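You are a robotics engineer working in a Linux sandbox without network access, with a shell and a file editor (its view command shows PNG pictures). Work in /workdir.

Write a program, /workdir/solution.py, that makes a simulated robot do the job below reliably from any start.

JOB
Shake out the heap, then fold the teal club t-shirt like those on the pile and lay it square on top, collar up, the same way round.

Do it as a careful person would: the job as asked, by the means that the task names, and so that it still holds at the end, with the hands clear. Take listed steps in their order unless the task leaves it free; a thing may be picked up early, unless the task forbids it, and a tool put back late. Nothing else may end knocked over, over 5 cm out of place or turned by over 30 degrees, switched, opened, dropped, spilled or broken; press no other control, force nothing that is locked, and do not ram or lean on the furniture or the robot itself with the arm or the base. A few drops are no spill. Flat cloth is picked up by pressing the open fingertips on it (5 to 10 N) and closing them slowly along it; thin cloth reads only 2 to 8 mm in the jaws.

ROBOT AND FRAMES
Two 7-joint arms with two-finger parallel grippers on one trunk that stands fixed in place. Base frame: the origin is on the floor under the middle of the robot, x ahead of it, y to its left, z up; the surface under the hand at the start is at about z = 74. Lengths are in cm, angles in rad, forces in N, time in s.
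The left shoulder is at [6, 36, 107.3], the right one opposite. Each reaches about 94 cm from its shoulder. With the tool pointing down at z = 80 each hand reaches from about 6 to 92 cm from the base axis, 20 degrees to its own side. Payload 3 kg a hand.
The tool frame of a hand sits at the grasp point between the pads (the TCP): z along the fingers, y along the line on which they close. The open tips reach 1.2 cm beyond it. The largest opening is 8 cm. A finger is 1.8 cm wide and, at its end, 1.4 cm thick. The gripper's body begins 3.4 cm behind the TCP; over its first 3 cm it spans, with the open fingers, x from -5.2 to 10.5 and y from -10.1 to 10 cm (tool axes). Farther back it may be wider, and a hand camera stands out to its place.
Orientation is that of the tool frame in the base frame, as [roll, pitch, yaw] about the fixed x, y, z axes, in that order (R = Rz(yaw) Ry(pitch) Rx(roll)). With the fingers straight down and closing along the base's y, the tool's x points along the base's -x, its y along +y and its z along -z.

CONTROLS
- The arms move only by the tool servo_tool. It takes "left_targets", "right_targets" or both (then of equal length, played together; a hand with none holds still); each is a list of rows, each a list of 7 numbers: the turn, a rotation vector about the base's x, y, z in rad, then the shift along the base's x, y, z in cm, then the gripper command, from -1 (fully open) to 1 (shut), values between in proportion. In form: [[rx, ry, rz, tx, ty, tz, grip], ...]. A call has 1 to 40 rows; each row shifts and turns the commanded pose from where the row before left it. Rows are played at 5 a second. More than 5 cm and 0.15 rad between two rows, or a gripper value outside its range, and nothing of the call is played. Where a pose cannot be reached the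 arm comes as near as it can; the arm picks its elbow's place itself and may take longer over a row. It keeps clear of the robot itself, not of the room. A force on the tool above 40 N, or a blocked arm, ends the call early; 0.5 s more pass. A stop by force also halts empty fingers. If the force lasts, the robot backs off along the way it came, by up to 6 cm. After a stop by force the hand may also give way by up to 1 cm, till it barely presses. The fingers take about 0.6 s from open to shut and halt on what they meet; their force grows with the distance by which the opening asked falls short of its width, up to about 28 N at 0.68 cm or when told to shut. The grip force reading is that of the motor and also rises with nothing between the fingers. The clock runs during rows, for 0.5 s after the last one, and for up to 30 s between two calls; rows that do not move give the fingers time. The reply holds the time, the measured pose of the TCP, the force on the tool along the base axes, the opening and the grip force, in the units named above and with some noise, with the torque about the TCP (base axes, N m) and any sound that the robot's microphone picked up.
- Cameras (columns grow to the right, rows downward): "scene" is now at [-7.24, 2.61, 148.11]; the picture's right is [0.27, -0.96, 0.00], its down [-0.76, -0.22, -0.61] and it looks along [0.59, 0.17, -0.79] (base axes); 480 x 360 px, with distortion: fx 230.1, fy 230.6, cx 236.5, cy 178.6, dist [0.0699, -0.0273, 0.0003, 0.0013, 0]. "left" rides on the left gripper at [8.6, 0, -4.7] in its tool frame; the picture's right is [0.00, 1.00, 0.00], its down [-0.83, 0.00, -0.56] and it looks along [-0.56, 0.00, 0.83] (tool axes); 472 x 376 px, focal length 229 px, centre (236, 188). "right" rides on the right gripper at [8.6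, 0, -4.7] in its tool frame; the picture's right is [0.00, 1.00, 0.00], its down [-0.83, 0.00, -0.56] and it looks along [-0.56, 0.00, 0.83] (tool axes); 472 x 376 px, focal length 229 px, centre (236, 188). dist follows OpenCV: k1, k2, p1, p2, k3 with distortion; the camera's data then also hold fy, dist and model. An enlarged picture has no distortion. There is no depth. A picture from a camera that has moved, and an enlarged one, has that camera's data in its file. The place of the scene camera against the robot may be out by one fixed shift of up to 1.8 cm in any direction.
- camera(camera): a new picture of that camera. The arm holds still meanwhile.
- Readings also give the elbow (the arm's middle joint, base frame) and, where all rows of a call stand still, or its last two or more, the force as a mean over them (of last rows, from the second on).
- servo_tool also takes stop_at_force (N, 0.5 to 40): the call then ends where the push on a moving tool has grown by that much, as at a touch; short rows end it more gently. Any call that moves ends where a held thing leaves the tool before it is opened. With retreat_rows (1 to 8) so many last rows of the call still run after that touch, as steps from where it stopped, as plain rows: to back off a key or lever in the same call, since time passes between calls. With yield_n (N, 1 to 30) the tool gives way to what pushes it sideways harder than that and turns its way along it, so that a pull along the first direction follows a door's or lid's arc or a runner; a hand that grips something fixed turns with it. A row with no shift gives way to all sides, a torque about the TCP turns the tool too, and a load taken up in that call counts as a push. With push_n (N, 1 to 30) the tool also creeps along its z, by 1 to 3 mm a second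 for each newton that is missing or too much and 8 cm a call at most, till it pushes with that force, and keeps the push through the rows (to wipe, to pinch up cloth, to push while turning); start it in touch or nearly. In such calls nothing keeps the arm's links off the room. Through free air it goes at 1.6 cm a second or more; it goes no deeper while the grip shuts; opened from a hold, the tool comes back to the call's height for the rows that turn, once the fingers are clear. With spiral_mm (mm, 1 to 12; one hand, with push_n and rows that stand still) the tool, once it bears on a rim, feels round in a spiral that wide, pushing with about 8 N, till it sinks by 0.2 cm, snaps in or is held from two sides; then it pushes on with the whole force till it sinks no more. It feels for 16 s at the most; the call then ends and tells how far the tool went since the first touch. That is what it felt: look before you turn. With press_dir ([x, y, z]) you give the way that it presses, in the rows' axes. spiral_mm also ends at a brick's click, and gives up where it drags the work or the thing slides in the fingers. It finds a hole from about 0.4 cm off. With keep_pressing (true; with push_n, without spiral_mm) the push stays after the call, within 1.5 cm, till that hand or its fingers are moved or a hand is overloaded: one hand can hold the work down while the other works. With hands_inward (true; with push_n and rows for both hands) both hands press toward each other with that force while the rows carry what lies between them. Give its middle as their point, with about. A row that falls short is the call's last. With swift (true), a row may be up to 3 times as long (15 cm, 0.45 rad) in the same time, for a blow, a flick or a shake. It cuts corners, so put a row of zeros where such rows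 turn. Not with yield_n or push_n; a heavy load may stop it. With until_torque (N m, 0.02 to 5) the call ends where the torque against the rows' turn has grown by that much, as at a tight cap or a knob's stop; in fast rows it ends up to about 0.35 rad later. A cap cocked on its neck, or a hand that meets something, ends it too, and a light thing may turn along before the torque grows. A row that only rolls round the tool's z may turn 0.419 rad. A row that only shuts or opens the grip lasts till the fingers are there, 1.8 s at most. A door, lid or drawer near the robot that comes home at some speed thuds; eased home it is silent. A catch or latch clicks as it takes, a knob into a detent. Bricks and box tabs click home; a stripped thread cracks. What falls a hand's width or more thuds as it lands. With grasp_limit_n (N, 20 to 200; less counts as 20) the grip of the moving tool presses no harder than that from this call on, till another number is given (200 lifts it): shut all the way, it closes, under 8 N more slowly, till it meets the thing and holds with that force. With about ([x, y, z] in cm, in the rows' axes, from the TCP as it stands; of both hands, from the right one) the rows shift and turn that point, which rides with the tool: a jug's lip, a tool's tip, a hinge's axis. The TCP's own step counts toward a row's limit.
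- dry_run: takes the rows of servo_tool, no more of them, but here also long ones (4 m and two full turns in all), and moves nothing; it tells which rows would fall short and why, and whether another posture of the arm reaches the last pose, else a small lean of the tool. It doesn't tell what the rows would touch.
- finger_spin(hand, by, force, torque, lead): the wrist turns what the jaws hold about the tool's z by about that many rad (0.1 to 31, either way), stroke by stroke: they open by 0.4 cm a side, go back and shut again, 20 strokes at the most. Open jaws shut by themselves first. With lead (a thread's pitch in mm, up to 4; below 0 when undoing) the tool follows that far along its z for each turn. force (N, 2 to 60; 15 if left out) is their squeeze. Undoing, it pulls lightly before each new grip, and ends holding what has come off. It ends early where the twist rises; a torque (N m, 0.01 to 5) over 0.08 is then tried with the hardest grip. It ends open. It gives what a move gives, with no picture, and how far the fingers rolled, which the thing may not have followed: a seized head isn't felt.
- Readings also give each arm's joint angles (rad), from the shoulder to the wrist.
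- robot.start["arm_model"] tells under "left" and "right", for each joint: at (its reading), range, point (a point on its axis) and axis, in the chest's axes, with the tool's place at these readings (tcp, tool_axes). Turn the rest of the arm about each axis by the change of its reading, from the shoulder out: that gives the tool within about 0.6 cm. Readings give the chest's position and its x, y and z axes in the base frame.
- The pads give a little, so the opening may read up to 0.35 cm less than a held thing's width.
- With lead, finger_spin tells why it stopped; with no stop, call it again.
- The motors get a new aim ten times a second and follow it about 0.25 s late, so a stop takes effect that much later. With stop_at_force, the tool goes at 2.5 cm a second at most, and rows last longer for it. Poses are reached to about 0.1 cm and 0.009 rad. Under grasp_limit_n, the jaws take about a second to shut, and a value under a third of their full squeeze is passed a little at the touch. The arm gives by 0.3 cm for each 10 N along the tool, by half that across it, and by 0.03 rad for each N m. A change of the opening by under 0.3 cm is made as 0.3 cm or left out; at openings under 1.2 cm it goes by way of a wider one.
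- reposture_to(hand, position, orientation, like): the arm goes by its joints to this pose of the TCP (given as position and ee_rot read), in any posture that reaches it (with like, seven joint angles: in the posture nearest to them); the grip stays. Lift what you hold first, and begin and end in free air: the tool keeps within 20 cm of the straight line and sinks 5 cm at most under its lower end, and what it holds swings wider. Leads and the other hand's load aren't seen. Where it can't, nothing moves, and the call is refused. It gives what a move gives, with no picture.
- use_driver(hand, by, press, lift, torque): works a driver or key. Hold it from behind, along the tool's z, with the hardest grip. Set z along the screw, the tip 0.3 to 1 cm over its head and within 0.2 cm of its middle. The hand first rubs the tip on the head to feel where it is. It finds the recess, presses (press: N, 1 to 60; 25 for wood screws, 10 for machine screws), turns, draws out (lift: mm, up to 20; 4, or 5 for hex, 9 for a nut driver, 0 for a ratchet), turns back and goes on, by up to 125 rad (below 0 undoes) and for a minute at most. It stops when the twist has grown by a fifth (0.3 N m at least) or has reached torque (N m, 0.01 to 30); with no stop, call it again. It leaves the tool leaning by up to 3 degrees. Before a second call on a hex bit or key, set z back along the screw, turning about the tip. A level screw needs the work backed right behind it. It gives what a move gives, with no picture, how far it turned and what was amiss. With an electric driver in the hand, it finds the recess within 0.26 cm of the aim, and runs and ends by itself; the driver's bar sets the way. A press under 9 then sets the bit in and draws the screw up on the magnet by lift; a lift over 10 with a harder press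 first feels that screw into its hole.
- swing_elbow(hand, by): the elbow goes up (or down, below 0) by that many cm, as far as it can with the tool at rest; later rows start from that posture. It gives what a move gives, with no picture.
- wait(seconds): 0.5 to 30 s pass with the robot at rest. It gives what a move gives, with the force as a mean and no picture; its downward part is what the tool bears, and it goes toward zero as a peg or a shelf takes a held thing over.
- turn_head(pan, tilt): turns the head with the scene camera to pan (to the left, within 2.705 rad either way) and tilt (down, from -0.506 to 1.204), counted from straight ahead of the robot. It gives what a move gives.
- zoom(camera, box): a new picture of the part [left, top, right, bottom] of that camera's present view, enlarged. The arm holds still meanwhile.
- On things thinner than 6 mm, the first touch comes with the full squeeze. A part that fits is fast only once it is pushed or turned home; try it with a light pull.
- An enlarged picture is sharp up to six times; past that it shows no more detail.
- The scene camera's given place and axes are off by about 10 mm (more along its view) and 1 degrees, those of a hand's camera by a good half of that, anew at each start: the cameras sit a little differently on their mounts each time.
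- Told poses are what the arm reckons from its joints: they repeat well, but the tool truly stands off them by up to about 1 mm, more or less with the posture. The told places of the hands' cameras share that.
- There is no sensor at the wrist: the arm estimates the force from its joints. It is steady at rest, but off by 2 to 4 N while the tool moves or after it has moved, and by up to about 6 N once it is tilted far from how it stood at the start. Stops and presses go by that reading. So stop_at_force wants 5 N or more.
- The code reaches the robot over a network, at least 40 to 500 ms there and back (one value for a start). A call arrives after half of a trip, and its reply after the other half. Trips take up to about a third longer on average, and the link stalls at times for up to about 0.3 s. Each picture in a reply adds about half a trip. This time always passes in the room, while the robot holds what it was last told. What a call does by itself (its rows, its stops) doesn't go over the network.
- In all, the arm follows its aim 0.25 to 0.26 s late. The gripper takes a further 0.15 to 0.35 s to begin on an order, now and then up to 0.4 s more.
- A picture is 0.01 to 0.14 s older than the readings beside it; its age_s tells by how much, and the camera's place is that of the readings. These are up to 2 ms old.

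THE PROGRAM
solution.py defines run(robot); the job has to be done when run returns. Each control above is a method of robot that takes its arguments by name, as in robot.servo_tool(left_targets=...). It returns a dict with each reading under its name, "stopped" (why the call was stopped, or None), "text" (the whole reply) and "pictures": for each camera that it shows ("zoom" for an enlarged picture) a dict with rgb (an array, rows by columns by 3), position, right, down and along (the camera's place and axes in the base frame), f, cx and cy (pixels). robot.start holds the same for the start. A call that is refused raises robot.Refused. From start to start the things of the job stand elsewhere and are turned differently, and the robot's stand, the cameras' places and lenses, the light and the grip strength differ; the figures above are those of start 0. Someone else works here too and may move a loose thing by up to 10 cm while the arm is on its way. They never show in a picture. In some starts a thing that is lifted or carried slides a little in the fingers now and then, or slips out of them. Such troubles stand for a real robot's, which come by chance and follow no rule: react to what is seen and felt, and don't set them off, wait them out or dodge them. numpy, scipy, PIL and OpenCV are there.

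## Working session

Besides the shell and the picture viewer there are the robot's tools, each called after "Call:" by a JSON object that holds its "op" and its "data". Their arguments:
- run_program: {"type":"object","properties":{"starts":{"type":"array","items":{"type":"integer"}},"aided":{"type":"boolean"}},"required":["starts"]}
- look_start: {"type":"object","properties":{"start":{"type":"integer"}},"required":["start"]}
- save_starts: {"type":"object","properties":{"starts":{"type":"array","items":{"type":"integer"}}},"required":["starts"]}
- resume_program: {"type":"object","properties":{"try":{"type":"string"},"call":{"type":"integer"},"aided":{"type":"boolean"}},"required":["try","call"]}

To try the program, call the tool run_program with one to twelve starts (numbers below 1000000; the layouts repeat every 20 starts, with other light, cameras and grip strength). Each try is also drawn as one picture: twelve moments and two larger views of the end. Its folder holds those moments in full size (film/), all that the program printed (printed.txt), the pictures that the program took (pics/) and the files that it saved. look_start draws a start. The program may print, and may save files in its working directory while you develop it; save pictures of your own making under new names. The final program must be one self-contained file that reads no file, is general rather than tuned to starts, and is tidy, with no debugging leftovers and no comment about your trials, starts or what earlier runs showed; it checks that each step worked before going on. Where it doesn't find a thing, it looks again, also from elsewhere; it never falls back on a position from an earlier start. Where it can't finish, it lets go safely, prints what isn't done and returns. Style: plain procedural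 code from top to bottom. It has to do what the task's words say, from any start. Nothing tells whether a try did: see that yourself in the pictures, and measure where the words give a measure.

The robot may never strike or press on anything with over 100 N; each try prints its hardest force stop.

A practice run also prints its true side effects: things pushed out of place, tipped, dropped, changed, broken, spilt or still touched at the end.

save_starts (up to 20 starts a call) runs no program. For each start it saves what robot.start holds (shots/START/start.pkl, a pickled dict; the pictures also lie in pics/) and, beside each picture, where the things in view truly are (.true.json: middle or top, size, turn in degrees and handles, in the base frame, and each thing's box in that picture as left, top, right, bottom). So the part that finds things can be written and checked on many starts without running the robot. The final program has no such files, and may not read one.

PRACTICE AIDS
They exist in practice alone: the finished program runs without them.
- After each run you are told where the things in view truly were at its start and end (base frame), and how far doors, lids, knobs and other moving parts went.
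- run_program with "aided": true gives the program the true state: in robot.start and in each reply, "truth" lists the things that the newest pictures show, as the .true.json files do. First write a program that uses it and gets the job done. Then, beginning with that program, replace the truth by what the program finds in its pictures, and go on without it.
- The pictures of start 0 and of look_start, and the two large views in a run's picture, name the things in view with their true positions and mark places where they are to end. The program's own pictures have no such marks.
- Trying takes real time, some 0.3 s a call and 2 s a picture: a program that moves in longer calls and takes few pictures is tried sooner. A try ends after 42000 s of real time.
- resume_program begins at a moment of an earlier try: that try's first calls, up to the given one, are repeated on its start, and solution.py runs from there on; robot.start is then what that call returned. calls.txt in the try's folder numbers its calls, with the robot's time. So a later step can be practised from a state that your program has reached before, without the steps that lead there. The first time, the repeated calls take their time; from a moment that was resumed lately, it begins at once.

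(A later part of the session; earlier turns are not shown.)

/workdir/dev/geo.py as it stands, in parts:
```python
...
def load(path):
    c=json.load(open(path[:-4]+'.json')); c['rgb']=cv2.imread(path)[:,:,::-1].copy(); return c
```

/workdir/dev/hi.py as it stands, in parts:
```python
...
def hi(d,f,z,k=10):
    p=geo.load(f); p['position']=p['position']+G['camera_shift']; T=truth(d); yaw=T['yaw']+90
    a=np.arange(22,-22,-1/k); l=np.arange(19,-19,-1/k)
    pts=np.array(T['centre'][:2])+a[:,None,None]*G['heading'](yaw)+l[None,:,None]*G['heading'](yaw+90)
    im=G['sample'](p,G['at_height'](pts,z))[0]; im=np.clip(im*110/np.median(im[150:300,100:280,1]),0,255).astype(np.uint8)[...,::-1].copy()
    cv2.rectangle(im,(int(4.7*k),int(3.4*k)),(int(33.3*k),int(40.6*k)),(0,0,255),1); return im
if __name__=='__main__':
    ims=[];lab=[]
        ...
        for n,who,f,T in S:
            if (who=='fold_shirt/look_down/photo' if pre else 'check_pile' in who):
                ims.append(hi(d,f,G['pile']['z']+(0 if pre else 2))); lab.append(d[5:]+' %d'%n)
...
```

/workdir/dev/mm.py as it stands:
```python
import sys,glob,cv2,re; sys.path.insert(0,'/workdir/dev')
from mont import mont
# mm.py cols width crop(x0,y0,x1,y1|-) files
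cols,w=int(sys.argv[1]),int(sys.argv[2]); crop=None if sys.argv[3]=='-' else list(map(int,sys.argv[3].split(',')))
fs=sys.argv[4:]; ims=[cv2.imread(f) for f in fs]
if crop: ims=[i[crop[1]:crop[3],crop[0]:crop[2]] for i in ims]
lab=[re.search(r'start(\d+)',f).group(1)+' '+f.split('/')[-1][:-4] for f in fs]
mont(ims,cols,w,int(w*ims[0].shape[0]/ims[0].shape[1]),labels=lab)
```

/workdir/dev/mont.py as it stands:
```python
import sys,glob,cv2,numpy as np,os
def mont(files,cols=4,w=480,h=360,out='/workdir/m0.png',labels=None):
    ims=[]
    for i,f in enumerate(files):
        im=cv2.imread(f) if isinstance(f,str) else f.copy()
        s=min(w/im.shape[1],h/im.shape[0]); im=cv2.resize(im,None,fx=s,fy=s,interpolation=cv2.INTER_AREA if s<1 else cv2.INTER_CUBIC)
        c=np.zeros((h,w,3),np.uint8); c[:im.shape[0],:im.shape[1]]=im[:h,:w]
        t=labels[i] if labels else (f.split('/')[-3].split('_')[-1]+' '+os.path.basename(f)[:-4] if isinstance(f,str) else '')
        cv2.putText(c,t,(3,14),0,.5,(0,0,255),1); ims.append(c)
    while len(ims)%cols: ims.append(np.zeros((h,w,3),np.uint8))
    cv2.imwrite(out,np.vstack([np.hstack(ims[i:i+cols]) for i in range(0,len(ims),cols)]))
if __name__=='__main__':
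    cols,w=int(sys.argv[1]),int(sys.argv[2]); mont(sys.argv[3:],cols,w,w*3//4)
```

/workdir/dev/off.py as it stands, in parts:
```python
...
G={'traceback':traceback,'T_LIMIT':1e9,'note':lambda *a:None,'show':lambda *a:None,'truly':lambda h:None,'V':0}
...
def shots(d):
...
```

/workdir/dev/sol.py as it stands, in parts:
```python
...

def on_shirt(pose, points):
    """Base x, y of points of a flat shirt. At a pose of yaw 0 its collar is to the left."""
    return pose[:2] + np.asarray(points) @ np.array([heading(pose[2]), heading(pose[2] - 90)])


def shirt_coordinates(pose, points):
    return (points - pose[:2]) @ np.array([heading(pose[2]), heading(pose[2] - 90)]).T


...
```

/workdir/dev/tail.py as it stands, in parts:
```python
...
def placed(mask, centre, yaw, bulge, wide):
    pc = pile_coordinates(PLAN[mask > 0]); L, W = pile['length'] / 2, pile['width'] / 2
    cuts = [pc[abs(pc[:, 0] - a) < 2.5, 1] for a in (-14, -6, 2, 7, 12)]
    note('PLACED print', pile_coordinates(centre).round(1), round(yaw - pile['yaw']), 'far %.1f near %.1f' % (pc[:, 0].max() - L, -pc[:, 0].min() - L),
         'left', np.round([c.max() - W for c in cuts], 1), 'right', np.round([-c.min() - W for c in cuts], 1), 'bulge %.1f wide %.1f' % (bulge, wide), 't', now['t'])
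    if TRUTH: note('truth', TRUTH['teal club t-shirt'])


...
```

View /workdir/m0.png

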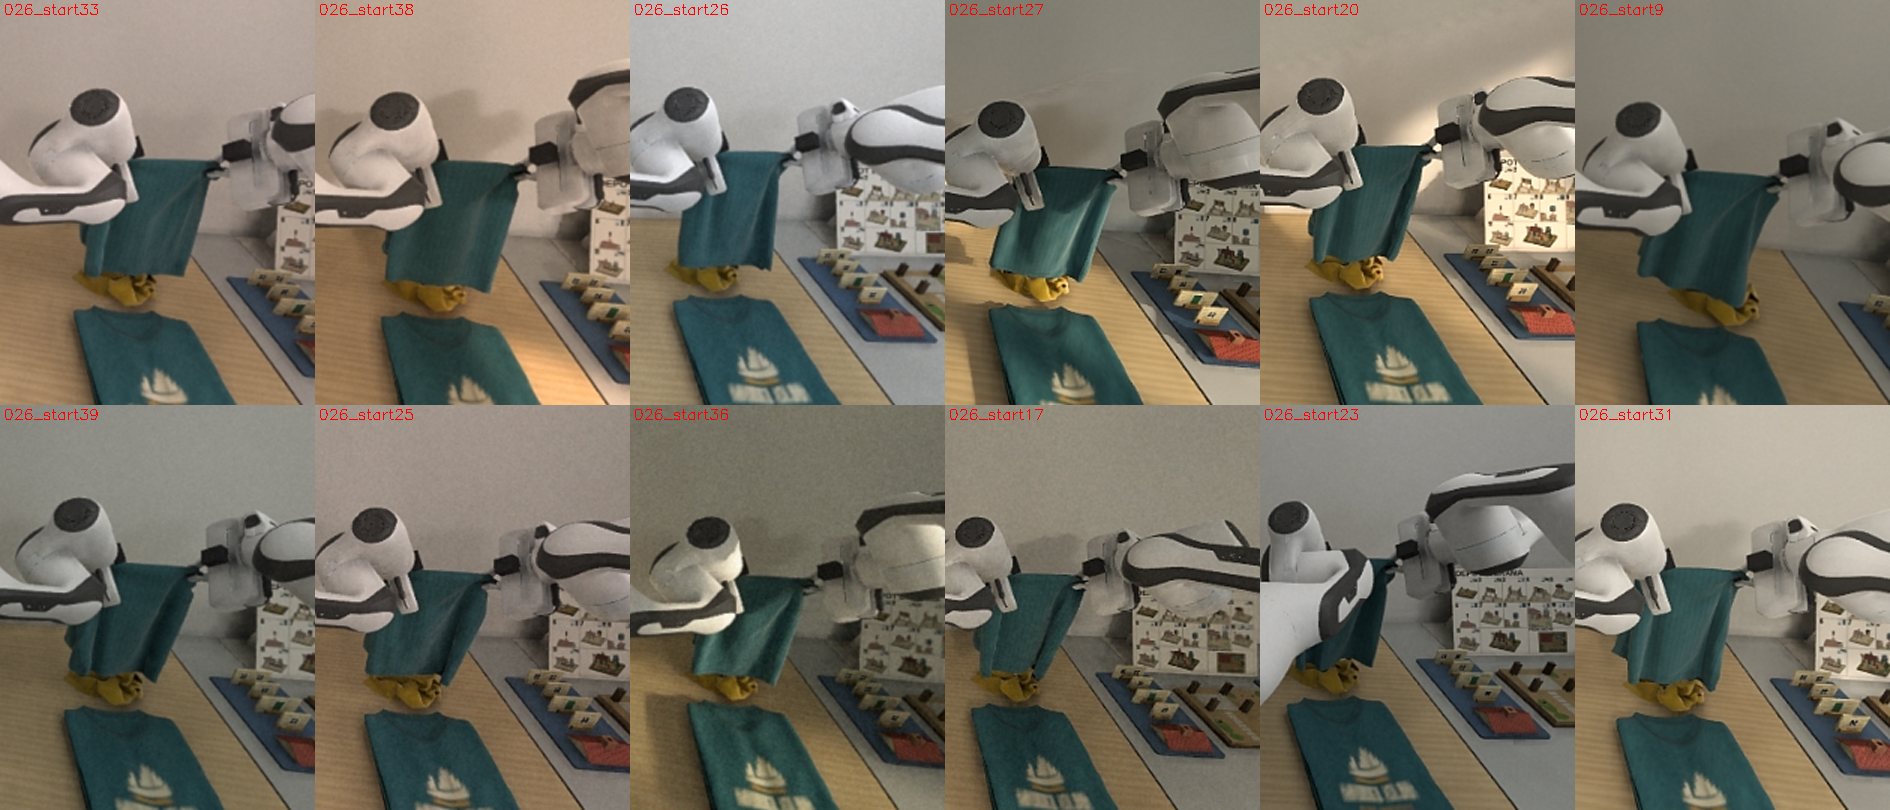

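```bash
cd /workdir; cat > dev/t_col.py <<'E'
from hi import *
def patch(p,z,a0,a1,w,k=4):
    P=G['pile']; a=np.arange(a0,a1,-1/k); l=np.arange(w,-w-.01,-1/k)
    pts=P['centre']+(P['length']/2+a[:,None,None])*P['ahead']+l[None,:,None]*P['left']
    return G['sample'](p,G['at_height'](pts,z))[0]
def seams(rgb):
    g=np.log(cv2.GaussianBlur(rgb[...,1]+rgb[...,2],(0,0),0.9)+10)
    return cv2.morphologyEx(g,cv2.MORPH_BLACKHAT,cv2.getStructuringElement(cv2.MORPH_ELLIPSE,(9,9)))
ims=[];lab=[]
for d in sorted(glob.glob('runs/02[36]_start*')):
    for n,who,f,T in list(shots(d)):
        if who=='fold_shirt/look_down/photo' or 'check_pile' in who:
            p=geo.load(f); p['position']=p['position']+G['camera_shift']; z=G['pile']['z']
            if 'check' not in who: t=np.minimum(seams(patch(p,z,-3,-11,9)),.12); continue
            s=np.minimum(seams(patch(p,z+2,-1,-14,14)),.12)
            sc=cv2.matchTemplate(cv2.GaussianBlur(s,(0,0),1.5),cv2.GaussianBlur(t,(0,0),1.5),cv2.TM_CCOEFF_NORMED); i,j=np.unravel_index(sc.argmax(),sc.shape)
            nk=G['pile_coordinates'](T[4,:2])
            print(d[5:],'score %.2f ahead %.1f left %.1f | true %.1f %.1f'%(sc.max(),2-i/4,5-j/4,nk[0]-16.4,nk[1]))
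            im=np.clip(seams(patch(p,z+2,3,-38,18))*1500,0,255).astype(np.uint8); ims.append(cv2.cvtColor(im,cv2.COLOR_GRAY2BGR)); lab.append(d[5:].replace('_start','/'))
mont(ims,8,236,270,labels=lab)
E
python3 dev/t_col.py
```

```text
023_start1 score 0.30 ahead 1.0 left -2.0 | true 0.9 0.3
023_start10 score 0.31 ahead 0.2 left -0.8 | true 0.4 0.6
023_start12 score 0.28 ahead 1.0 left 2.0 | true -1.1 2.3
023_start12 score 0.31 ahead 1.5 left 1.5 | true -0.4 1.2
023_start14 score 0.34 ahead -0.2 left 4.0 | true -0.2 1.2
023_start15 score 0.33 ahead 2.0 left 0.0 | true 0.8 -0.6
023_start2 score 0.26 ahead 0.0 left 0.5 | true -1.3 2.1
023_start4 score 0.29 ahead 0.5 left 0.5 | true -0.3 2.8
023_start8 score 0.36 ahead 1.0 left -1.8 | true -0.9 0.5
026_start17 score 0.41 ahead 0.5 left -1.8 | true -1.3 0.4
026_start20 score 0.22 ahead -2.5 left -3.5 | true 1.1 1.7
026_start23 score 0.26 ahead 0.8 left -2.5 | true 1.0 -0.5
026_start25 score 0.24 ahead -0.2 left 2.0 | true 0.1 -1.9
026_start25 score 0.27 ahead -2.5 left 3.2 | true -0.1 0.1
026_start26 score 0.47 ahead 0.8 left 0.0 | true -1.0 2.1
026_start27 score 0.36 ahead 0.0 left 1.2 | true -0.2 2.1
026_start31 score 0.34 ahead 0.0 left 1.8 | true -1.5 1.3
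026_start31 score 0.35 ahead 0.0 left 0.2 | true -2.0 -0.3
026_start33 score 0.35 ahead 1.0 left 4.0 | true -0.3 3.4
026_start36 score 0.37 ahead -2.0 left 1.2 | true 0.6 0.4
026_start38 score 0.43 ahead 2.0 left 2.2 | true -0.0 4.3
026_start39 score 0.31 ahead -2.2 left -4.0 | true 0.5 1.0
026_start9 score 0.25 ahead 0.0 left -5.0 | true -0.0 1.7
```

View /workdir/m0.png

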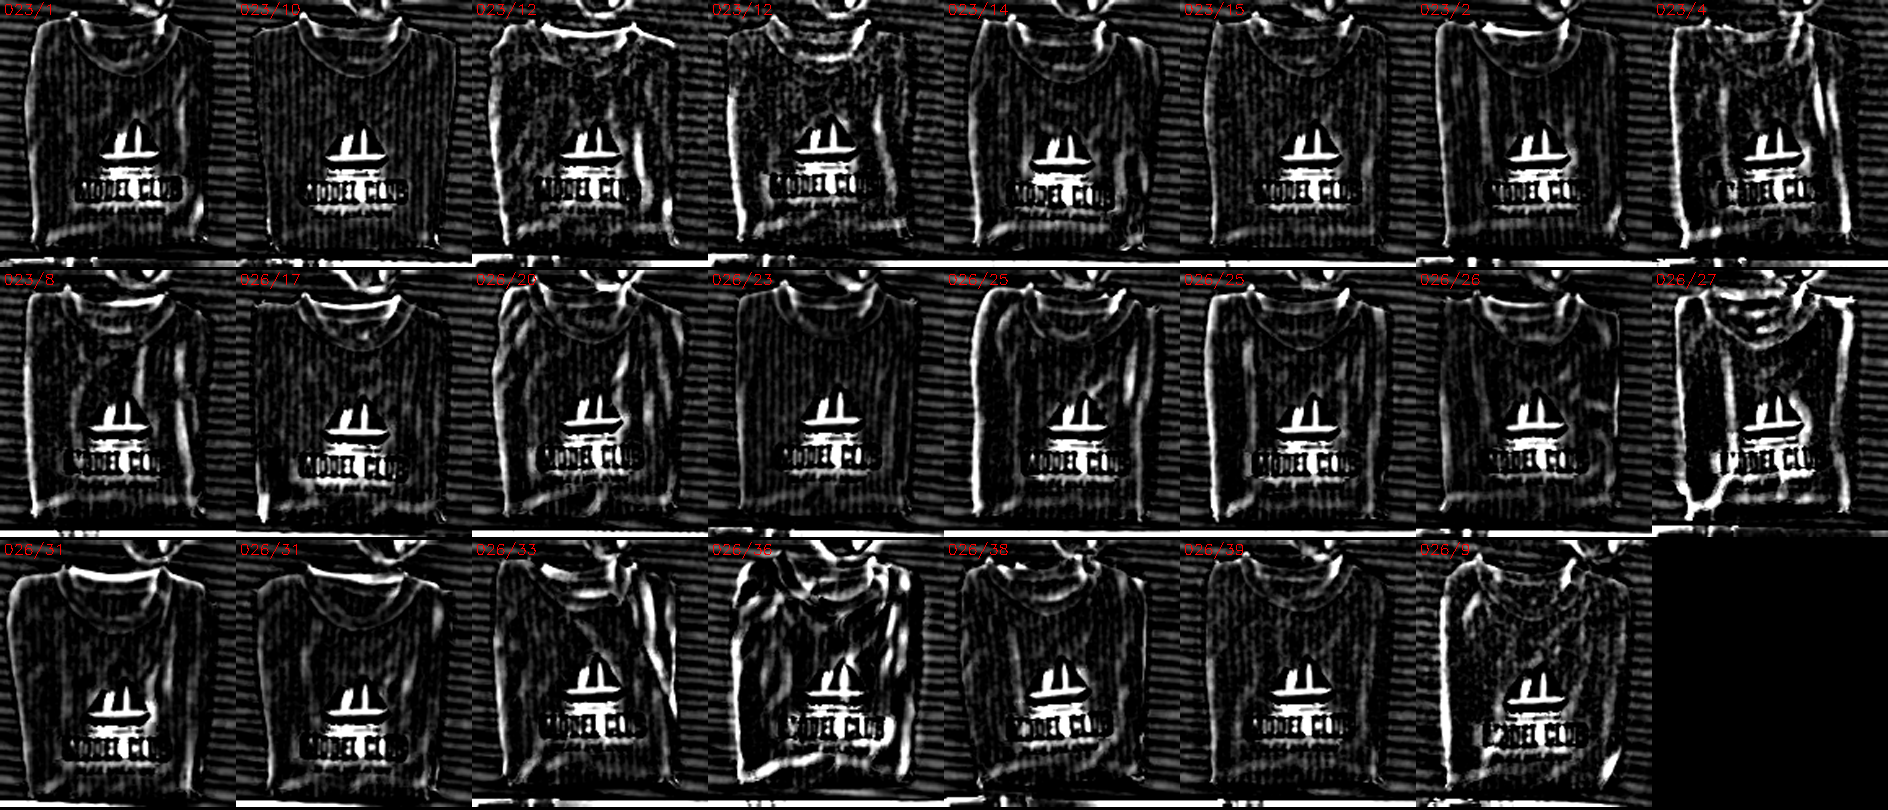

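```bash
cd /workdir; cat > dev/t_col.py <<'E'
from hi import *
from scipy.ndimage import map_coordinates
def collar(p,pose,z,k=8,dbg=None):
    u=np.arange(-16,16,1/k); dd=np.arange(-4,16,1/k)
    pts=G['on_shirt'](pose,np.stack(np.meshgrid(u,dd),-1)); rgb=G['sample'](p,G['at_height'](pts,z))[0]
    g=np.log(cv2.GaussianBlur(rgb[...,1]+rgb[...,2],(0,0),1.0)+10)
    best=[]
    for a,b in ((8.0,8),(8.5,8),(9,8),(7.5,8),(9.5,8)):
        th=np.radians(np.arange(-70,71,2.5)); P=np.c_[a*np.sin(th),1+b*np.cos(th)]; N=np.c_[b*np.sin(th),a*np.cos(th)]; N/=np.linalg.norm(N,axis=1)[:,None]
        S=np.stack(np.meshgrid(np.arange(-6,6.1,.125),np.arange(-3,4,.125)),-1).reshape(-1,2)
        def at(o): q=(S[:,None]+P+o*N+[16,4])*k; return map_coordinates(g,[q[...,1],q[...,0]],order=1,mode='nearest')
        c=at(0); r=np.clip(np.minimum(at(.4),at(-.4))-c,-.04,.04).mean(1); best.append((r.max(),*S[r.argmax()],a,P))
    b=max(best,key=lambda x:x[0])
    if dbg is not None:
        im=np.clip((rgb-np.median(rgb,(0,1)))*3+110,0,255).astype(np.uint8)[...,::-1].copy(); im=cv2.resize(im,None,fx=2,fy=2)
        for q in ((b[4]+b[1:3]+[16,4])*k*2)[::4]: cv2.circle(im,tuple(int(v) for v in q),2,(0,0,255),-1)
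        dbg.append(im)
    return b[:4]
if __name__=='__main__':
  ims=[];lab=[]
  for d in sorted(glob.glob('runs/02[36]_start*')):
    for n,who,f,T in list(shots(d)):
        if 'check_pile' in who:
            p=geo.load(f); p['position']=p['position']+G['camera_shift']; P=G['pile']
            pose=np.array([*(P['centre']+P['length']/2*P['ahead']),P['yaw']-90])
            r=collar(p,pose,P['z']+2,dbg=ims); lab.append(d[5:].replace('_start','/'))
            nk=G['shirt_coordinates'](pose,T[4,:2])
            print(d[5:],'score %.3f u %.1f d %.1f a %.1f | true %.1f %.1f'%(*r,*nk))
  mont(ims,6,320,200,labels=lab)
E
python3 dev/t_col.py; cp m0.png m1.png;  python3 dev/mm.py 4 480 40,130,440,350 runs/026_start{33,38,26,27,20,9,39,36}/d*strip.png
```

```text
023_start1 score 0.012 u -0.2 d -2.2 a 7.5 | true -0.3 0.2
023_start10 score 0.023 u 0.6 d -0.4 a 7.5 | true -0.6 0.7
023_start12 score 0.004 u -0.4 d -1.2 a 9.0 | true -2.3 2.0
023_start12 score 0.013 u -0.1 d -1.2 a 8.5 | true -1.2 1.2
023_start14 score 0.019 u 0.6 d 0.5 a 7.5 | true -1.2 1.4
023_start15 score 0.010 u 1.5 d -0.6 a 7.5 | true 0.6 0.4
023_start2 score 0.018 u -0.8 d -0.4 a 8.0 | true -2.1 2.1
023_start4 score 0.004 u -0.6 d -0.5 a 7.5 | true -2.8 1.3
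023_start8 score 0.006 u 0.1 d -1.2 a 9.0 | true -0.5 1.8
026_start17 score 0.016 u 0.8 d 0.1 a 8.0 | true -0.4 2.6
026_start20 score 0.014 u 0.1 d -1.1 a 7.5 | true -1.7 -0.0
026_start23 score 0.011 u 2.0 d -1.9 a 7.5 | true 0.5 0.1
026_start25 score 0.017 u 2.2 d -0.2 a 8.0 | true 1.9 1.0
026_start25 score 0.013 u 1.0 d -0.1 a 7.5 | true -0.1 1.2
026_start26 score 0.003 u -0.1 d -1.6 a 8.0 | true -2.1 2.0
026_start27 score 0.013 u -1.2 d -0.6 a 8.0 | true -2.1 1.1
026_start31 score 0.010 u -1.6 d 0.5 a 7.5 | true -1.3 2.8
026_start31 score 0.020 u 1.0 d 1.5 a 8.0 | true 0.3 3.4
026_start33 score 0.008 u -1.0 d -1.5 a 7.5 | true -3.4 1.3
026_start36 score 0.004 u 1.9 d -0.9 a 7.5 | true -0.4 0.4
026_start38 score 0.009 u -3.8 d -2.8 a 8.5 | true -4.3 0.7
026_start39 score 0.013 u 0.6 d -1.4 a 7.5 | true -1.0 0.5
026_start9 score 0.017 u 0.0 d -0.1 a 8.0 | true -1.7 1.2
```

View /workdir/m1.png

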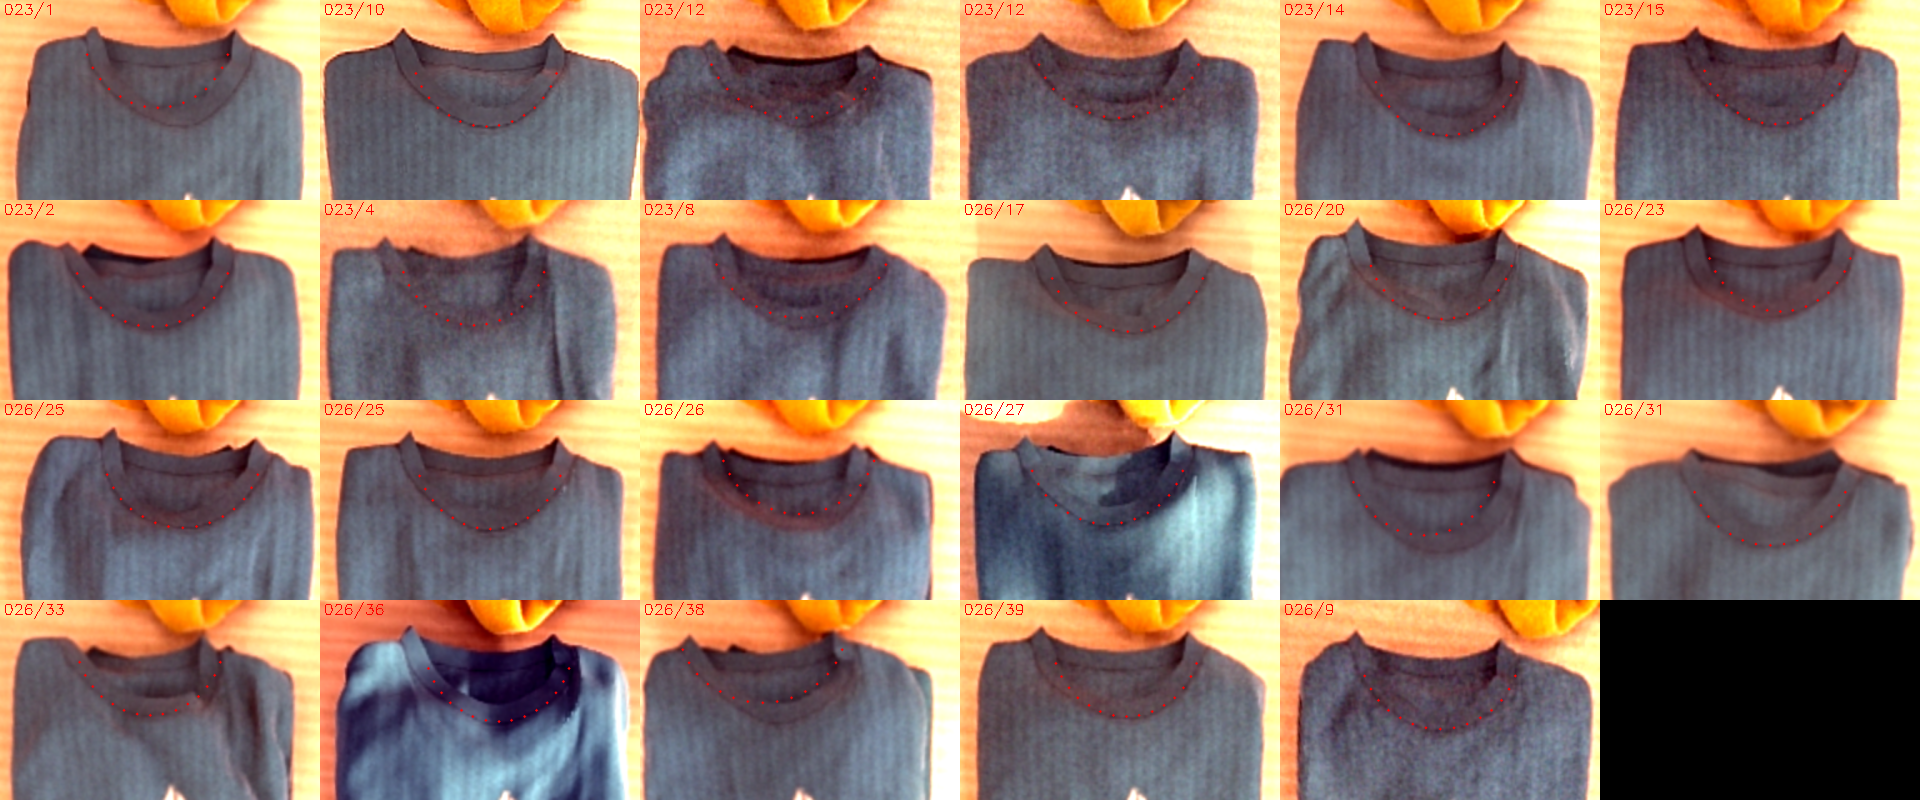

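View /workdir/m0.png

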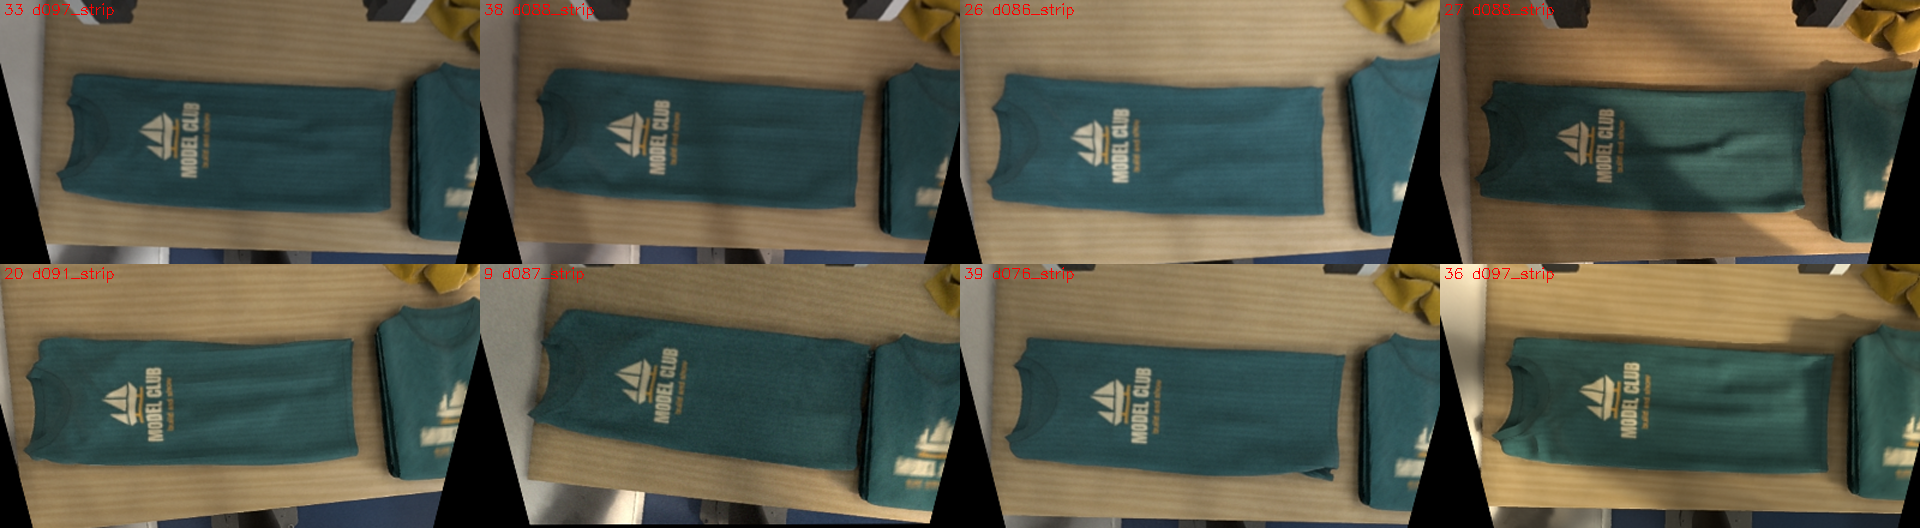

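```bash
cd /workdir; ls; ls dev; wc -l dev/sol.py; cat dev/build.sh
```

```text
dev
m0.png
m1.png
pics
runs
shots
solution.py
start0
__pycache__
build.sh
ed.py
fake.py
flare.py
geo.py
hangs.py
hi.py
hp.py
kin.py
lib.py
lint.py
mkstate.py
mm.py
mont.py
off.py
pinches.py
sol.py
sol_008.py
sol_012.py
sol_018.py
sol_021.py
sol_023.py
sol_026.py
spans.py
st8.py
story.py
t1.py
t10.py
t11.py
t2.py
t3.py
t4.py
t5.py
t6.py
t7.py
t8.py
t9.py
t_chk.py
t_col.py
t_print.py
t_sl.py
tail.py
tc.py
x_arm.py
x_r.py
x_r2.py
x_t.py
1072 dev/sol.py
#!/bin/bash
cd /workdir
if [ "$1" = final ]; then grep -v '#D$' dev/sol.py > solution.py; else cat dev/sol.py dev/tail.py $1 > solution.py; fi
python3 -c "import ast;ast.parse(open('solution.py').read())" && wc -l solution.py
```

```bash
cd /workdir; sed -n 1,420p dev/sol.py
```

```text
"""Shake out a heaped t-shirt, fold it like those on the pile and lay it on top.

The shirt is hung from its lowest points till the hands hold one side of it, and laid flat with
its print up. Both side folds are made in one to and fro movement. Then it is lifted by its half
line, which folds it in two, and laid on the pile.

Lengths are in cm and angles in degrees. A hand's way point is
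(x, y, z, yaw, lean toward +x, lean toward +y) in the base frame.
"""
from contextlib import suppress

import cv2
import numpy as np
from scipy.ndimage import map_coordinates
from scipy.optimize import minimize
from scipy.spatial.transform import Rotation

TABLE_Z = 74.0
HANDS = ("left", "right")
OTHER = {"left": "right", "right": "left"}
SIDE = {"left": 1, "right": -1}
INWARD = {"left": -90, "right": 90}     # yaw at which a hand's camera looks at the other hand
OPEN, HALF_OPEN, AJAR, SHUT = -1.0, 0.0, 0.35, 1.0
LOOKOUT = {"left": (50, 18, 120, 0, -25, 0, OPEN), "right": (48, -30, 118, 0, -20, 0, OPEN)}
POSTURE = {"left": [0.15, 0, 0.18, 1.69, 0.14, 1.86, 0.34],         # joint angles at the lookouts
           "right": [0.15, -0.2, 0, 1.97, 0.04, 1.72, 0.13]}
STANDBY = {"left": (55, 36, 108, -90, 0, 0), "right": (55, -28, 108, 90, 0, 0)}
ASIDE = (45, -50, 108, 45, 0, 0, OPEN)   # where the right hand makes room for the left
PUSH = 7                                # newtons with which the fingertips press on cloth
TWO_LAYERS, FOUR_LAYERS = 0.29, 0.55    # the least that the jaws read on a pinch of so many
ABREAST = 19.0                          # as near as the hands can work side by side
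SHOULDER_Z = 107.3
REACH = (22.5, 70.5)                    # least and most from shoulder to wrist
ATTEMPTS, PATIENCE = 10, 1300           # no attempt is begun after so many, or so many seconds
NEAREST_X = 28.0                        # nearer than this the arms are too folded to work
GRIPPER = np.array([(x, y, z) for x in (-5.2, 10.5) for y in (-10, 10) for z in (-3.4, -7)])
OPEN_TIPS = np.array([(0, -5.4, 1.2), (0, 5.4, 1.2)])

# One side of the flat shirt's outline: (across from its middle, down from the top of the collar).
OUTLINE = np.array([(-7.5, 0), (0, 2.2), (7.5, 0), (20.4, 7), (36, 18.4), (28, 30.5), (23, 28),
                    (22.8, 44), (22.5, 69.5), (4, 69.5)])
UPPER, LOWER = OUTLINE[:8], OUTLINE[7:]
SLEEVE_TIP, HEM_CORNER = OUTLINE[4], OUTLINE[8]
SLEEVE = np.array([(27, 11.8), *OUTLINE[4:7]])
LENGTH = HEM_CORNER[1]
SHOULDER_HOLD = np.array([19.5, 8.6])
STRIP_ROWS = (8, 17, 26, 35, 44, 53, 62)

SCALE = 4                               # pixels per cm in a plan view
PLAN = np.stack(np.meshgrid(110 - (np.arange(100 * SCALE) + 0.5) / SCALE,
                            70 - (np.arange(140 * SCALE) + 0.5) / SCALE, indexing="ij"), -1)

now = {}        # the latest readings
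jaws = {}       # the latest grip command of each hand
table = {}      # its outline, the wall at its left, and the corner, yaw and axes of the work place
pile = {}       # centre, yaw, axes, size, height and looks of the top shirt of the pile
camera_shift = np.zeros(3)      # what is to be added to the told place of the right camera


class Lost(Exception):
    """A step did not work: the shirt has to be looked at anew."""


# ---------------------------------------------------------------- geometry

def heading(degrees):
    return np.array([np.cos(np.radians(degrees)), np.sin(np.radians(degrees))])


def bearing(vector):
    return np.degrees(np.arctan2(vector[1], vector[0]))


def unit(vector):
    return vector / np.linalg.norm(vector)


def on_table(ahead, left):
    """Base x, y of a place given from the near left corner of the work place."""
    return table["corner"] + ahead * table["ahead"] + left * table["left"]


def table_coordinates(points):
    return (points - table["corner"]) @ np.array([table["ahead"], table["left"]]).T


def on_shirt(pose, points):
    """Base x, y of points of a flat shirt. At a pose of yaw 0 its collar is to the left."""
    return pose[:2] + np.asarray(points) @ np.array([heading(pose[2]), heading(pose[2] - 90)])


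def shirt_coordinates(pose, points):
    return (points - pose[:2]) @ np.array([heading(pose[2]), heading(pose[2] - 90)]).T


def put_pile(centre, yaw):
    pile.update(centre=centre, yaw=yaw, ahead=heading(yaw), left=heading(yaw + 90))


def pile_coordinates(points):
    return (points - pile["centre"]) @ np.array([pile["ahead"], pile["left"]]).T


def beyond_pile(points):
    """How far outside the edges of the pile the points lie."""
    return (abs(pile_coordinates(points)) - [pile["length"] / 2, pile["width"] / 2]).max(-1)


def pile_corners(margin):
    along, across = pile["length"] / 2 + margin, pile["width"] / 2 + margin
    return np.array([pile["centre"] + i * along * pile["ahead"] + j * across * pile["left"]
                     for i, j in ((1, 1), (1, -1), (-1, -1), (-1, 1))])


def free_width():
    """The width of the table between the wall at its left edge and the pile."""
    return -table_coordinates(pile_corners(0))[:, 1].max()


# ---------------------------------------------------------------- moving

def act(control, **arguments):
    reply = control(**arguments)
    now.update(reply)
    if (now.get('t') or 0) > T_LIMIT: raise RuntimeError('time limit')  #D
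    return reply


def position(hand):
    return np.array(now[hand + "_position"], float)


def holds(hand):
    return jaws[hand] == SHUT and 0.06 < now[hand + "_width"] < 2


def check_hold(hands):
    if not all(map(holds, hands)):
        raise Lost("the shirt slipped from a hand")


def orientation(yaw, lean_x, lean_y):
    lean = Rotation.from_rotvec([lean_y, -lean_x, 0], degrees=True)
    return lean * Rotation.from_euler("xyz", [180, 0, 180 + yaw], degrees=True)


def whereabouts(hand):
    """The way point at which the hand stands, with a yaw in the range that its wrist has."""
    turn = Rotation.from_euler("xyz", now[hand + "_ee_rot"])
    tool = turn.apply([0, 0, 1])
    lean = np.degrees(np.arccos(np.clip(-tool[2], -1, 1))) * heading(bearing(tool))
    upright = Rotation.from_rotvec([-lean[1], lean[0], 0], degrees=True) * turn
    lowest = -180 - 45 * SIDE[hand]
    yaw = (bearing(upright.apply([-1, 0, 0])) - lowest) % 360 + lowest
    return np.array([*position(hand), yaw, *lean])


def raised(hand, by):
    return whereabouts(hand) + [0, 0, by, 0, 0, 0]


def outward(hand, point):
    """The level vector from the arm's shoulder to a point."""
    return np.array(point[:2]) - [6, 36 * SIDE[hand]]


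def arm_length(hand, point):
    """How far from the shoulder the wrist is at a way point."""
    tool = orientation(*point[3:6]).apply([0, 0, 1])
    offset = np.array([*outward(hand, point), point[2] - SHOULDER_Z]) - 20.7 * tool
    return np.hypot(offset @ tool, np.linalg.norm(np.cross(offset, tool)) - 8.8)


def allowed(hand, point):
    """A way point brought within the arm's reach, and clear of the wall, the table and the pile."""
    point = np.array(point[:6], float)
    while arm_length(hand, point) > REACH[1]:
        point[:2] -= 0.3 * unit(outward(hand, point))
    while arm_length(hand, point) < REACH[0]:
        point[0] += 0.3
    corners, tips = (point[:3] + orientation(*point[3:]).apply(part) for part in (GRIPPER, OPEN_TIPS))
    rise = max(TABLE_Z + 0.5 - corners[:, 2].min(), 0)
    if pile:
        parts = np.vstack([corners, tips])
        rise = (pile["z"] + 1.6 - parts[beyond_pile(parts[:, :2]) < 2, 2]).max(initial=rise)
    point[2] += rise
    if table:
        normal, distance = table["wall"]
        point[:2] -= max((corners[:, :2] @ normal).max() + 1 - distance, 0) * normal
    return point


def carrying(hand, x, y, z):
    """A way point with the tool leaning outward as far as height and reach call for."""
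    out = outward(hand, (x, y))
    lean = np.clip((z - 110) * 1.2, 0, 70) + np.clip((np.linalg.norm(out) - 65) * 1.2, 0, 25)
    return (x, y, z, INWARD[hand], *(lean * unit(out)))


def play(robot, rows, **options):
    """Play the rows of one or both hands, up to where something stops them."""
    for first in range(0, len(next(iter(rows.values()))), 40):
        targets = {hand + "_targets": part[first:first + 40] for hand, part in rows.items()}
        stopped = act(robot.servo_tool, **targets, **options)["stopped"]
        if stopped and "blocked" in stopped:
            raise Lost("an arm was blocked")
        if stopped:
            return


def move(robot, paths, step=9.0, **options):
    """Lead the hands together through their way points, at most `step` cm a row, and tell
    whether they arrived.

    A seventh number in a way point is a new grip command. A way point that is given
    twice makes a row at rest.
    """
    swift = step > 5
    last = {hand: whereabouts(hand) for hand in paths}
    rows = {hand: [] for hand in paths}
    for index in range(max(map(len, paths.values()))):
        points = {hand: path[min(index, len(path) - 1)] for hand, path in paths.items()}
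        goals = {hand: allowed(hand, point) for hand, point in points.items()}
        changes = np.array([goals[hand] - last[hand] for hand in paths])
        shift = np.linalg.norm(changes[:, :3], axis=1).max()
        turn = (abs(changes[:, 3]) + np.linalg.norm(changes[:, 4:], axis=1)).max()
        count = int(np.ceil(max(1, shift / step, turn / (18 if swift else 8))))
        for hand, point in points.items():
            if len(point) > 6:
                jaws[hand] = point[6]
            track = np.linspace(last[hand], goals[hand], count + 1)
            for start, end in zip(track, track[1:]):
                turn = (orientation(*end[3:]) * orientation(*start[3:]).inv()).as_rotvec()
                rows[hand].append([*turn.tolist(), *(end - start)[:3].tolist(), float(jaws[hand])])
        last = goals
    play(robot, rows, **options, **({"swift": True} if swift else {}))
    if not options and any(np.linalg.norm(position(h) - last[h][:3]) > 1.5 for h in paths): note('SHORT', {h[0]: (position(h).round().tolist(), last[h][:3].round().tolist()) for h in paths}, now['stopped'] or '', [f.name for f in traceback.extract_stack()[-3:-1]])  #D
    return all(np.linalg.norm(position(hand) - last[hand][:3]) < 1.5 for hand in paths)


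def shake(robot, hands):
    strokes = [-14, 0, 14, 0] * 2
    play(robot, {hand: [[0, 0, 0, 0, 0, z, jaws[hand]] for z in strokes] for hand in hands},
         swift=True)
    check_hold(hands)


def set_grip(robot, hands, grip):
    jaws.update({hand: grip for hand in hands})
    play(robot, {hand: [[0, 0, 0, 0, 0, 0, grip]] for hand in hands})


def reposture(robot, hand):
    """Go to the lookout by the joints. This brings back an elbow that has drifted, which on the
    left would meet the wall."""
    place, turn = LOOKOUT[hand][:3], orientation(*LOOKOUT[hand][3:6])
    try:
        act(robot.reposture_to, hand=hand, position=list(place),
            orientation=turn.as_euler("xyz").tolist(), like=POSTURE[hand])
    except robot.Refused:
        note('refused')  #D
        move(robot, {hand: [LOOKOUT[hand]]})


def withdraw(robot, hands):
    """Let go, and take the hands up to where they can look at the table."""
    if any(jaws[hand] == SHUT for hand in hands):
        set_grip(robot, hands, HALF_OPEN)
    paths = {}
    for hand in hands:
        x, y, z, yaw = whereabouts(hand)[:4]
        clear = (max(x, 45), np.clip(y, -45, 35), max(z + 8, 102), yaw, 0, 0, OPEN)
        paths[hand] = [raised(hand, 3), raised(hand, 8), clear] + [LOOKOUT[hand]] * (hand == "right")
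    move(robot, paths)
    for hand in hands:
        if hand == "left" or abs(now[hand + "_joint angles"][0] - POSTURE[hand][0]) > 0.4:
            reposture(robot, hand)


def pinch(robot, places, opening=5, press=True, level=TABLE_Z):
    """Press the open fingertips on the cloth at (x, y, yaw, lean x, lean y) and close them.
    Without `press` they close as they come down, for a tip that lies between them."""
    grip, paths = 1 - opening / 4, {}
    for hand, (x, y, *angles) in places.items():
        x, y, z = [x, y, level] + orientation(*angles).apply([0, 0, -1.9 if press else -2.4])
        paths[hand] = [(x, y, z + above, *angles, grip) for above in (9, 9, 3, 0.7, 0)]
        if np.linalg.norm(allowed(hand, paths[hand][-1])[:2] - paths[hand][-1][:2]) > 2.5:
            note('pinch out of reach', hand, np.round(places[hand], 1))  #D
            return False
    if not move(robot, paths):
        return False
    if press:
        play(robot, {hand: [[0, 0, 0, 0, 0, 0, grip]] * 4 for hand in places}, push_n=PUSH)
    pressed = [(position(h)[2].round(2).item(), now[h + '_ft_force'][2]) for h in places]; t = now['t']  #D
    closing = [grip] * 2 + np.linspace(grip, SHUT, 6).tolist()
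    jaws.update({hand: SHUT for hand in places})
    play(robot, {hand: [[0, 0, 0, 0, 0, 0, g] for g in closing] for hand in places}, push_n=PUSH)
    if now["stopped"]:
        set_grip(robot, places, SHUT)
    note('pinch', traceback.extract_stack()[-2].name, {h[0]: (position(h).round(1).tolist(), now[h + '_width']) for h in places}, pressed, round(now['t'] - t, 1), now['stopped'] or '')  #D
    return all(map(holds, places))


def pinch_layers(robot, places, opening, least):
    """Pinch till the jaws of both hands read at least so much; tell whether they do."""
    for attempt in range(3):
        if attempt:
            set_grip(robot, HANDS, 1 - opening / 4)
        if pinch(robot, places, opening) and min(now[hand + "_width"] for hand in HANDS) >= least:
            return True
    return False


def line(gap, span):
    """How the hands hold a line of the shirt that runs from the wall toward the pile:
    for each its place to the left, its yaw and its lean to the left."""
    left = (90, 0) if whereabouts("left")[3] > 0 else (-90, 25)
    return {"left": (-gap, table["yaw"] + left[0], left[1]),
            "right": (-gap - span, table["yaw"] + 90, -10)}


def station(hold, hand, ahead, height, lean):
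    left, yaw, lean_left = hold[hand]
    return (*on_table(ahead, left), TABLE_Z + height, yaw, lean, lean_left)


def carry(robot, hold, stations, step=8):
    """Carry the held line through stations of (ahead, height, lean), or pairs of such."""
    pairs = [np.broadcast_to(both, (2, 3)) for both in stations]
    paths = {hand: [station(hold, hand, *pair[index]) for pair in pairs]
             for index, hand in enumerate(HANDS)}
    arrived = move(robot, paths, step)
    check_hold(HANDS)
    if not arrived:
        raise Lost("the arms were held up")


# ---------------------------------------------------------------- seeing

def photo(robot, camera):
    return act(robot.camera, camera=camera)["pictures"][camera]


def sample(picture, points):
    """The picture's colours at an array of 3-D points, and which of them are in view."""
    rays = points - np.asarray(picture["position"])
    depth = np.maximum(rays @ np.asarray(picture["along"]), 1e-3)
    u, v = rays @ np.asarray(picture["right"]) / depth, rays @ np.asarray(picture["down"]) / depth
    if picture.get("dist") is not None:
        square = np.minimum(u * u + v * v, 2.5)
        stretch = 1 + picture["dist"][0] * square + picture["dist"][1] * square ** 2
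        u, v = u * stretch, v * stretch
    u = (picture["f"] * u + picture["cx"]).astype(np.float32)
    v = (picture.get("fy", picture["f"]) * v + picture["cy"]).astype(np.float32)
    rgb = np.asarray(picture["rgb"], np.float32)
    seen = (u > 0) & (u < rgb.shape[1] - 1) & (v > 0) & (v < rgb.shape[0] - 1)
    return cv2.remap(rgb, u, v, cv2.INTER_LINEAR), seen


def at_height(points, z):
    return np.concatenate([points, np.full_like(points[..., :1], z)], -1)


def plan_view(picture, z):
    """The picture redrawn as seen from straight above, true to scale at height z."""
    return sample(picture, at_height(PLAN, z))[0]


def to_pixels(points):
    return ((np.array([110, 70]) - points) * SCALE - 0.5)[..., ::-1]


def polygon_mask(points):
    corners = np.round(to_pixels(np.asarray(points)) * 8).astype(np.int32)
    return cv2.fillPoly(np.zeros(PLAN.shape[:2], np.uint8), [corners], 1, shift=3)


def morph(mask, operation, size):
    pixels = int(size * SCALE) | 1
    disc = cv2.getStructuringElement(cv2.MORPH_ELLIPSE, (pixels, pixels))
    return cv2.morphologyEx(mask.astype(np.uint8), operation, disc)


def teal(rgb):
    red, green, blue = cv2.GaussianBlur(rgb, (0, 0), 0.8).transpose(2, 0, 1)
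    return ((green - red) / (green + red + 10) > 0.07) & ((blue - green) / (green + blue + 10) < 0.08)


def blobs(mask):
    """The separate pieces of a mask with their holes filled, the largest first."""
    outlines = cv2.findContours(mask.astype(np.uint8), cv2.RETR_EXTERNAL, cv2.CHAIN_APPROX_NONE)[0]
    outlines = sorted(outlines, key=cv2.contourArea, reverse=True)
    return [cv2.drawContours(np.zeros(mask.shape, np.uint8), [outline], 0, 1, -1)
            for outline in outlines if cv2.contourArea(outline) > 20 * SCALE ** 2]


def area(mask):
    return np.count_nonzero(mask) / SCALE ** 2


def printed(rgb, mask):
    """The light print inside the outline of a shirt."""
    inside = morph(mask, cv2.MORPH_ERODE, 2) > 0
    return inside & ~teal(rgb) & (rgb[..., 0] > np.median(rgb[..., 0][mask > 0]) + 25)


def rectangle(mask):
    """The smallest rectangle round a mask: centre, two axes and its size along them."""
    centre, size, angle = cv2.minAreaRect(PLAN[mask > 0].astype(np.float32))
    return np.array(centre), np.array([heading(angle), heading(angle + 90)]), np.array(size)


def find_table(pictures):
    """Find the near and the left edge of the table top, which is warmer in colour than the room:
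    its yaw, and how far they are from the base."""
    ahead, left = np.arange(5, 95, 0.5), np.arange(-50, 80, 0.5)
    yaws, nears, sides = np.arange(-15, 15.1, 1.0), [], []
    for yaw in yaws:
        points = ahead[:, None, None] * heading(yaw) + left[None, :, None] * heading(yaw + 90)
        near = side = 0
```

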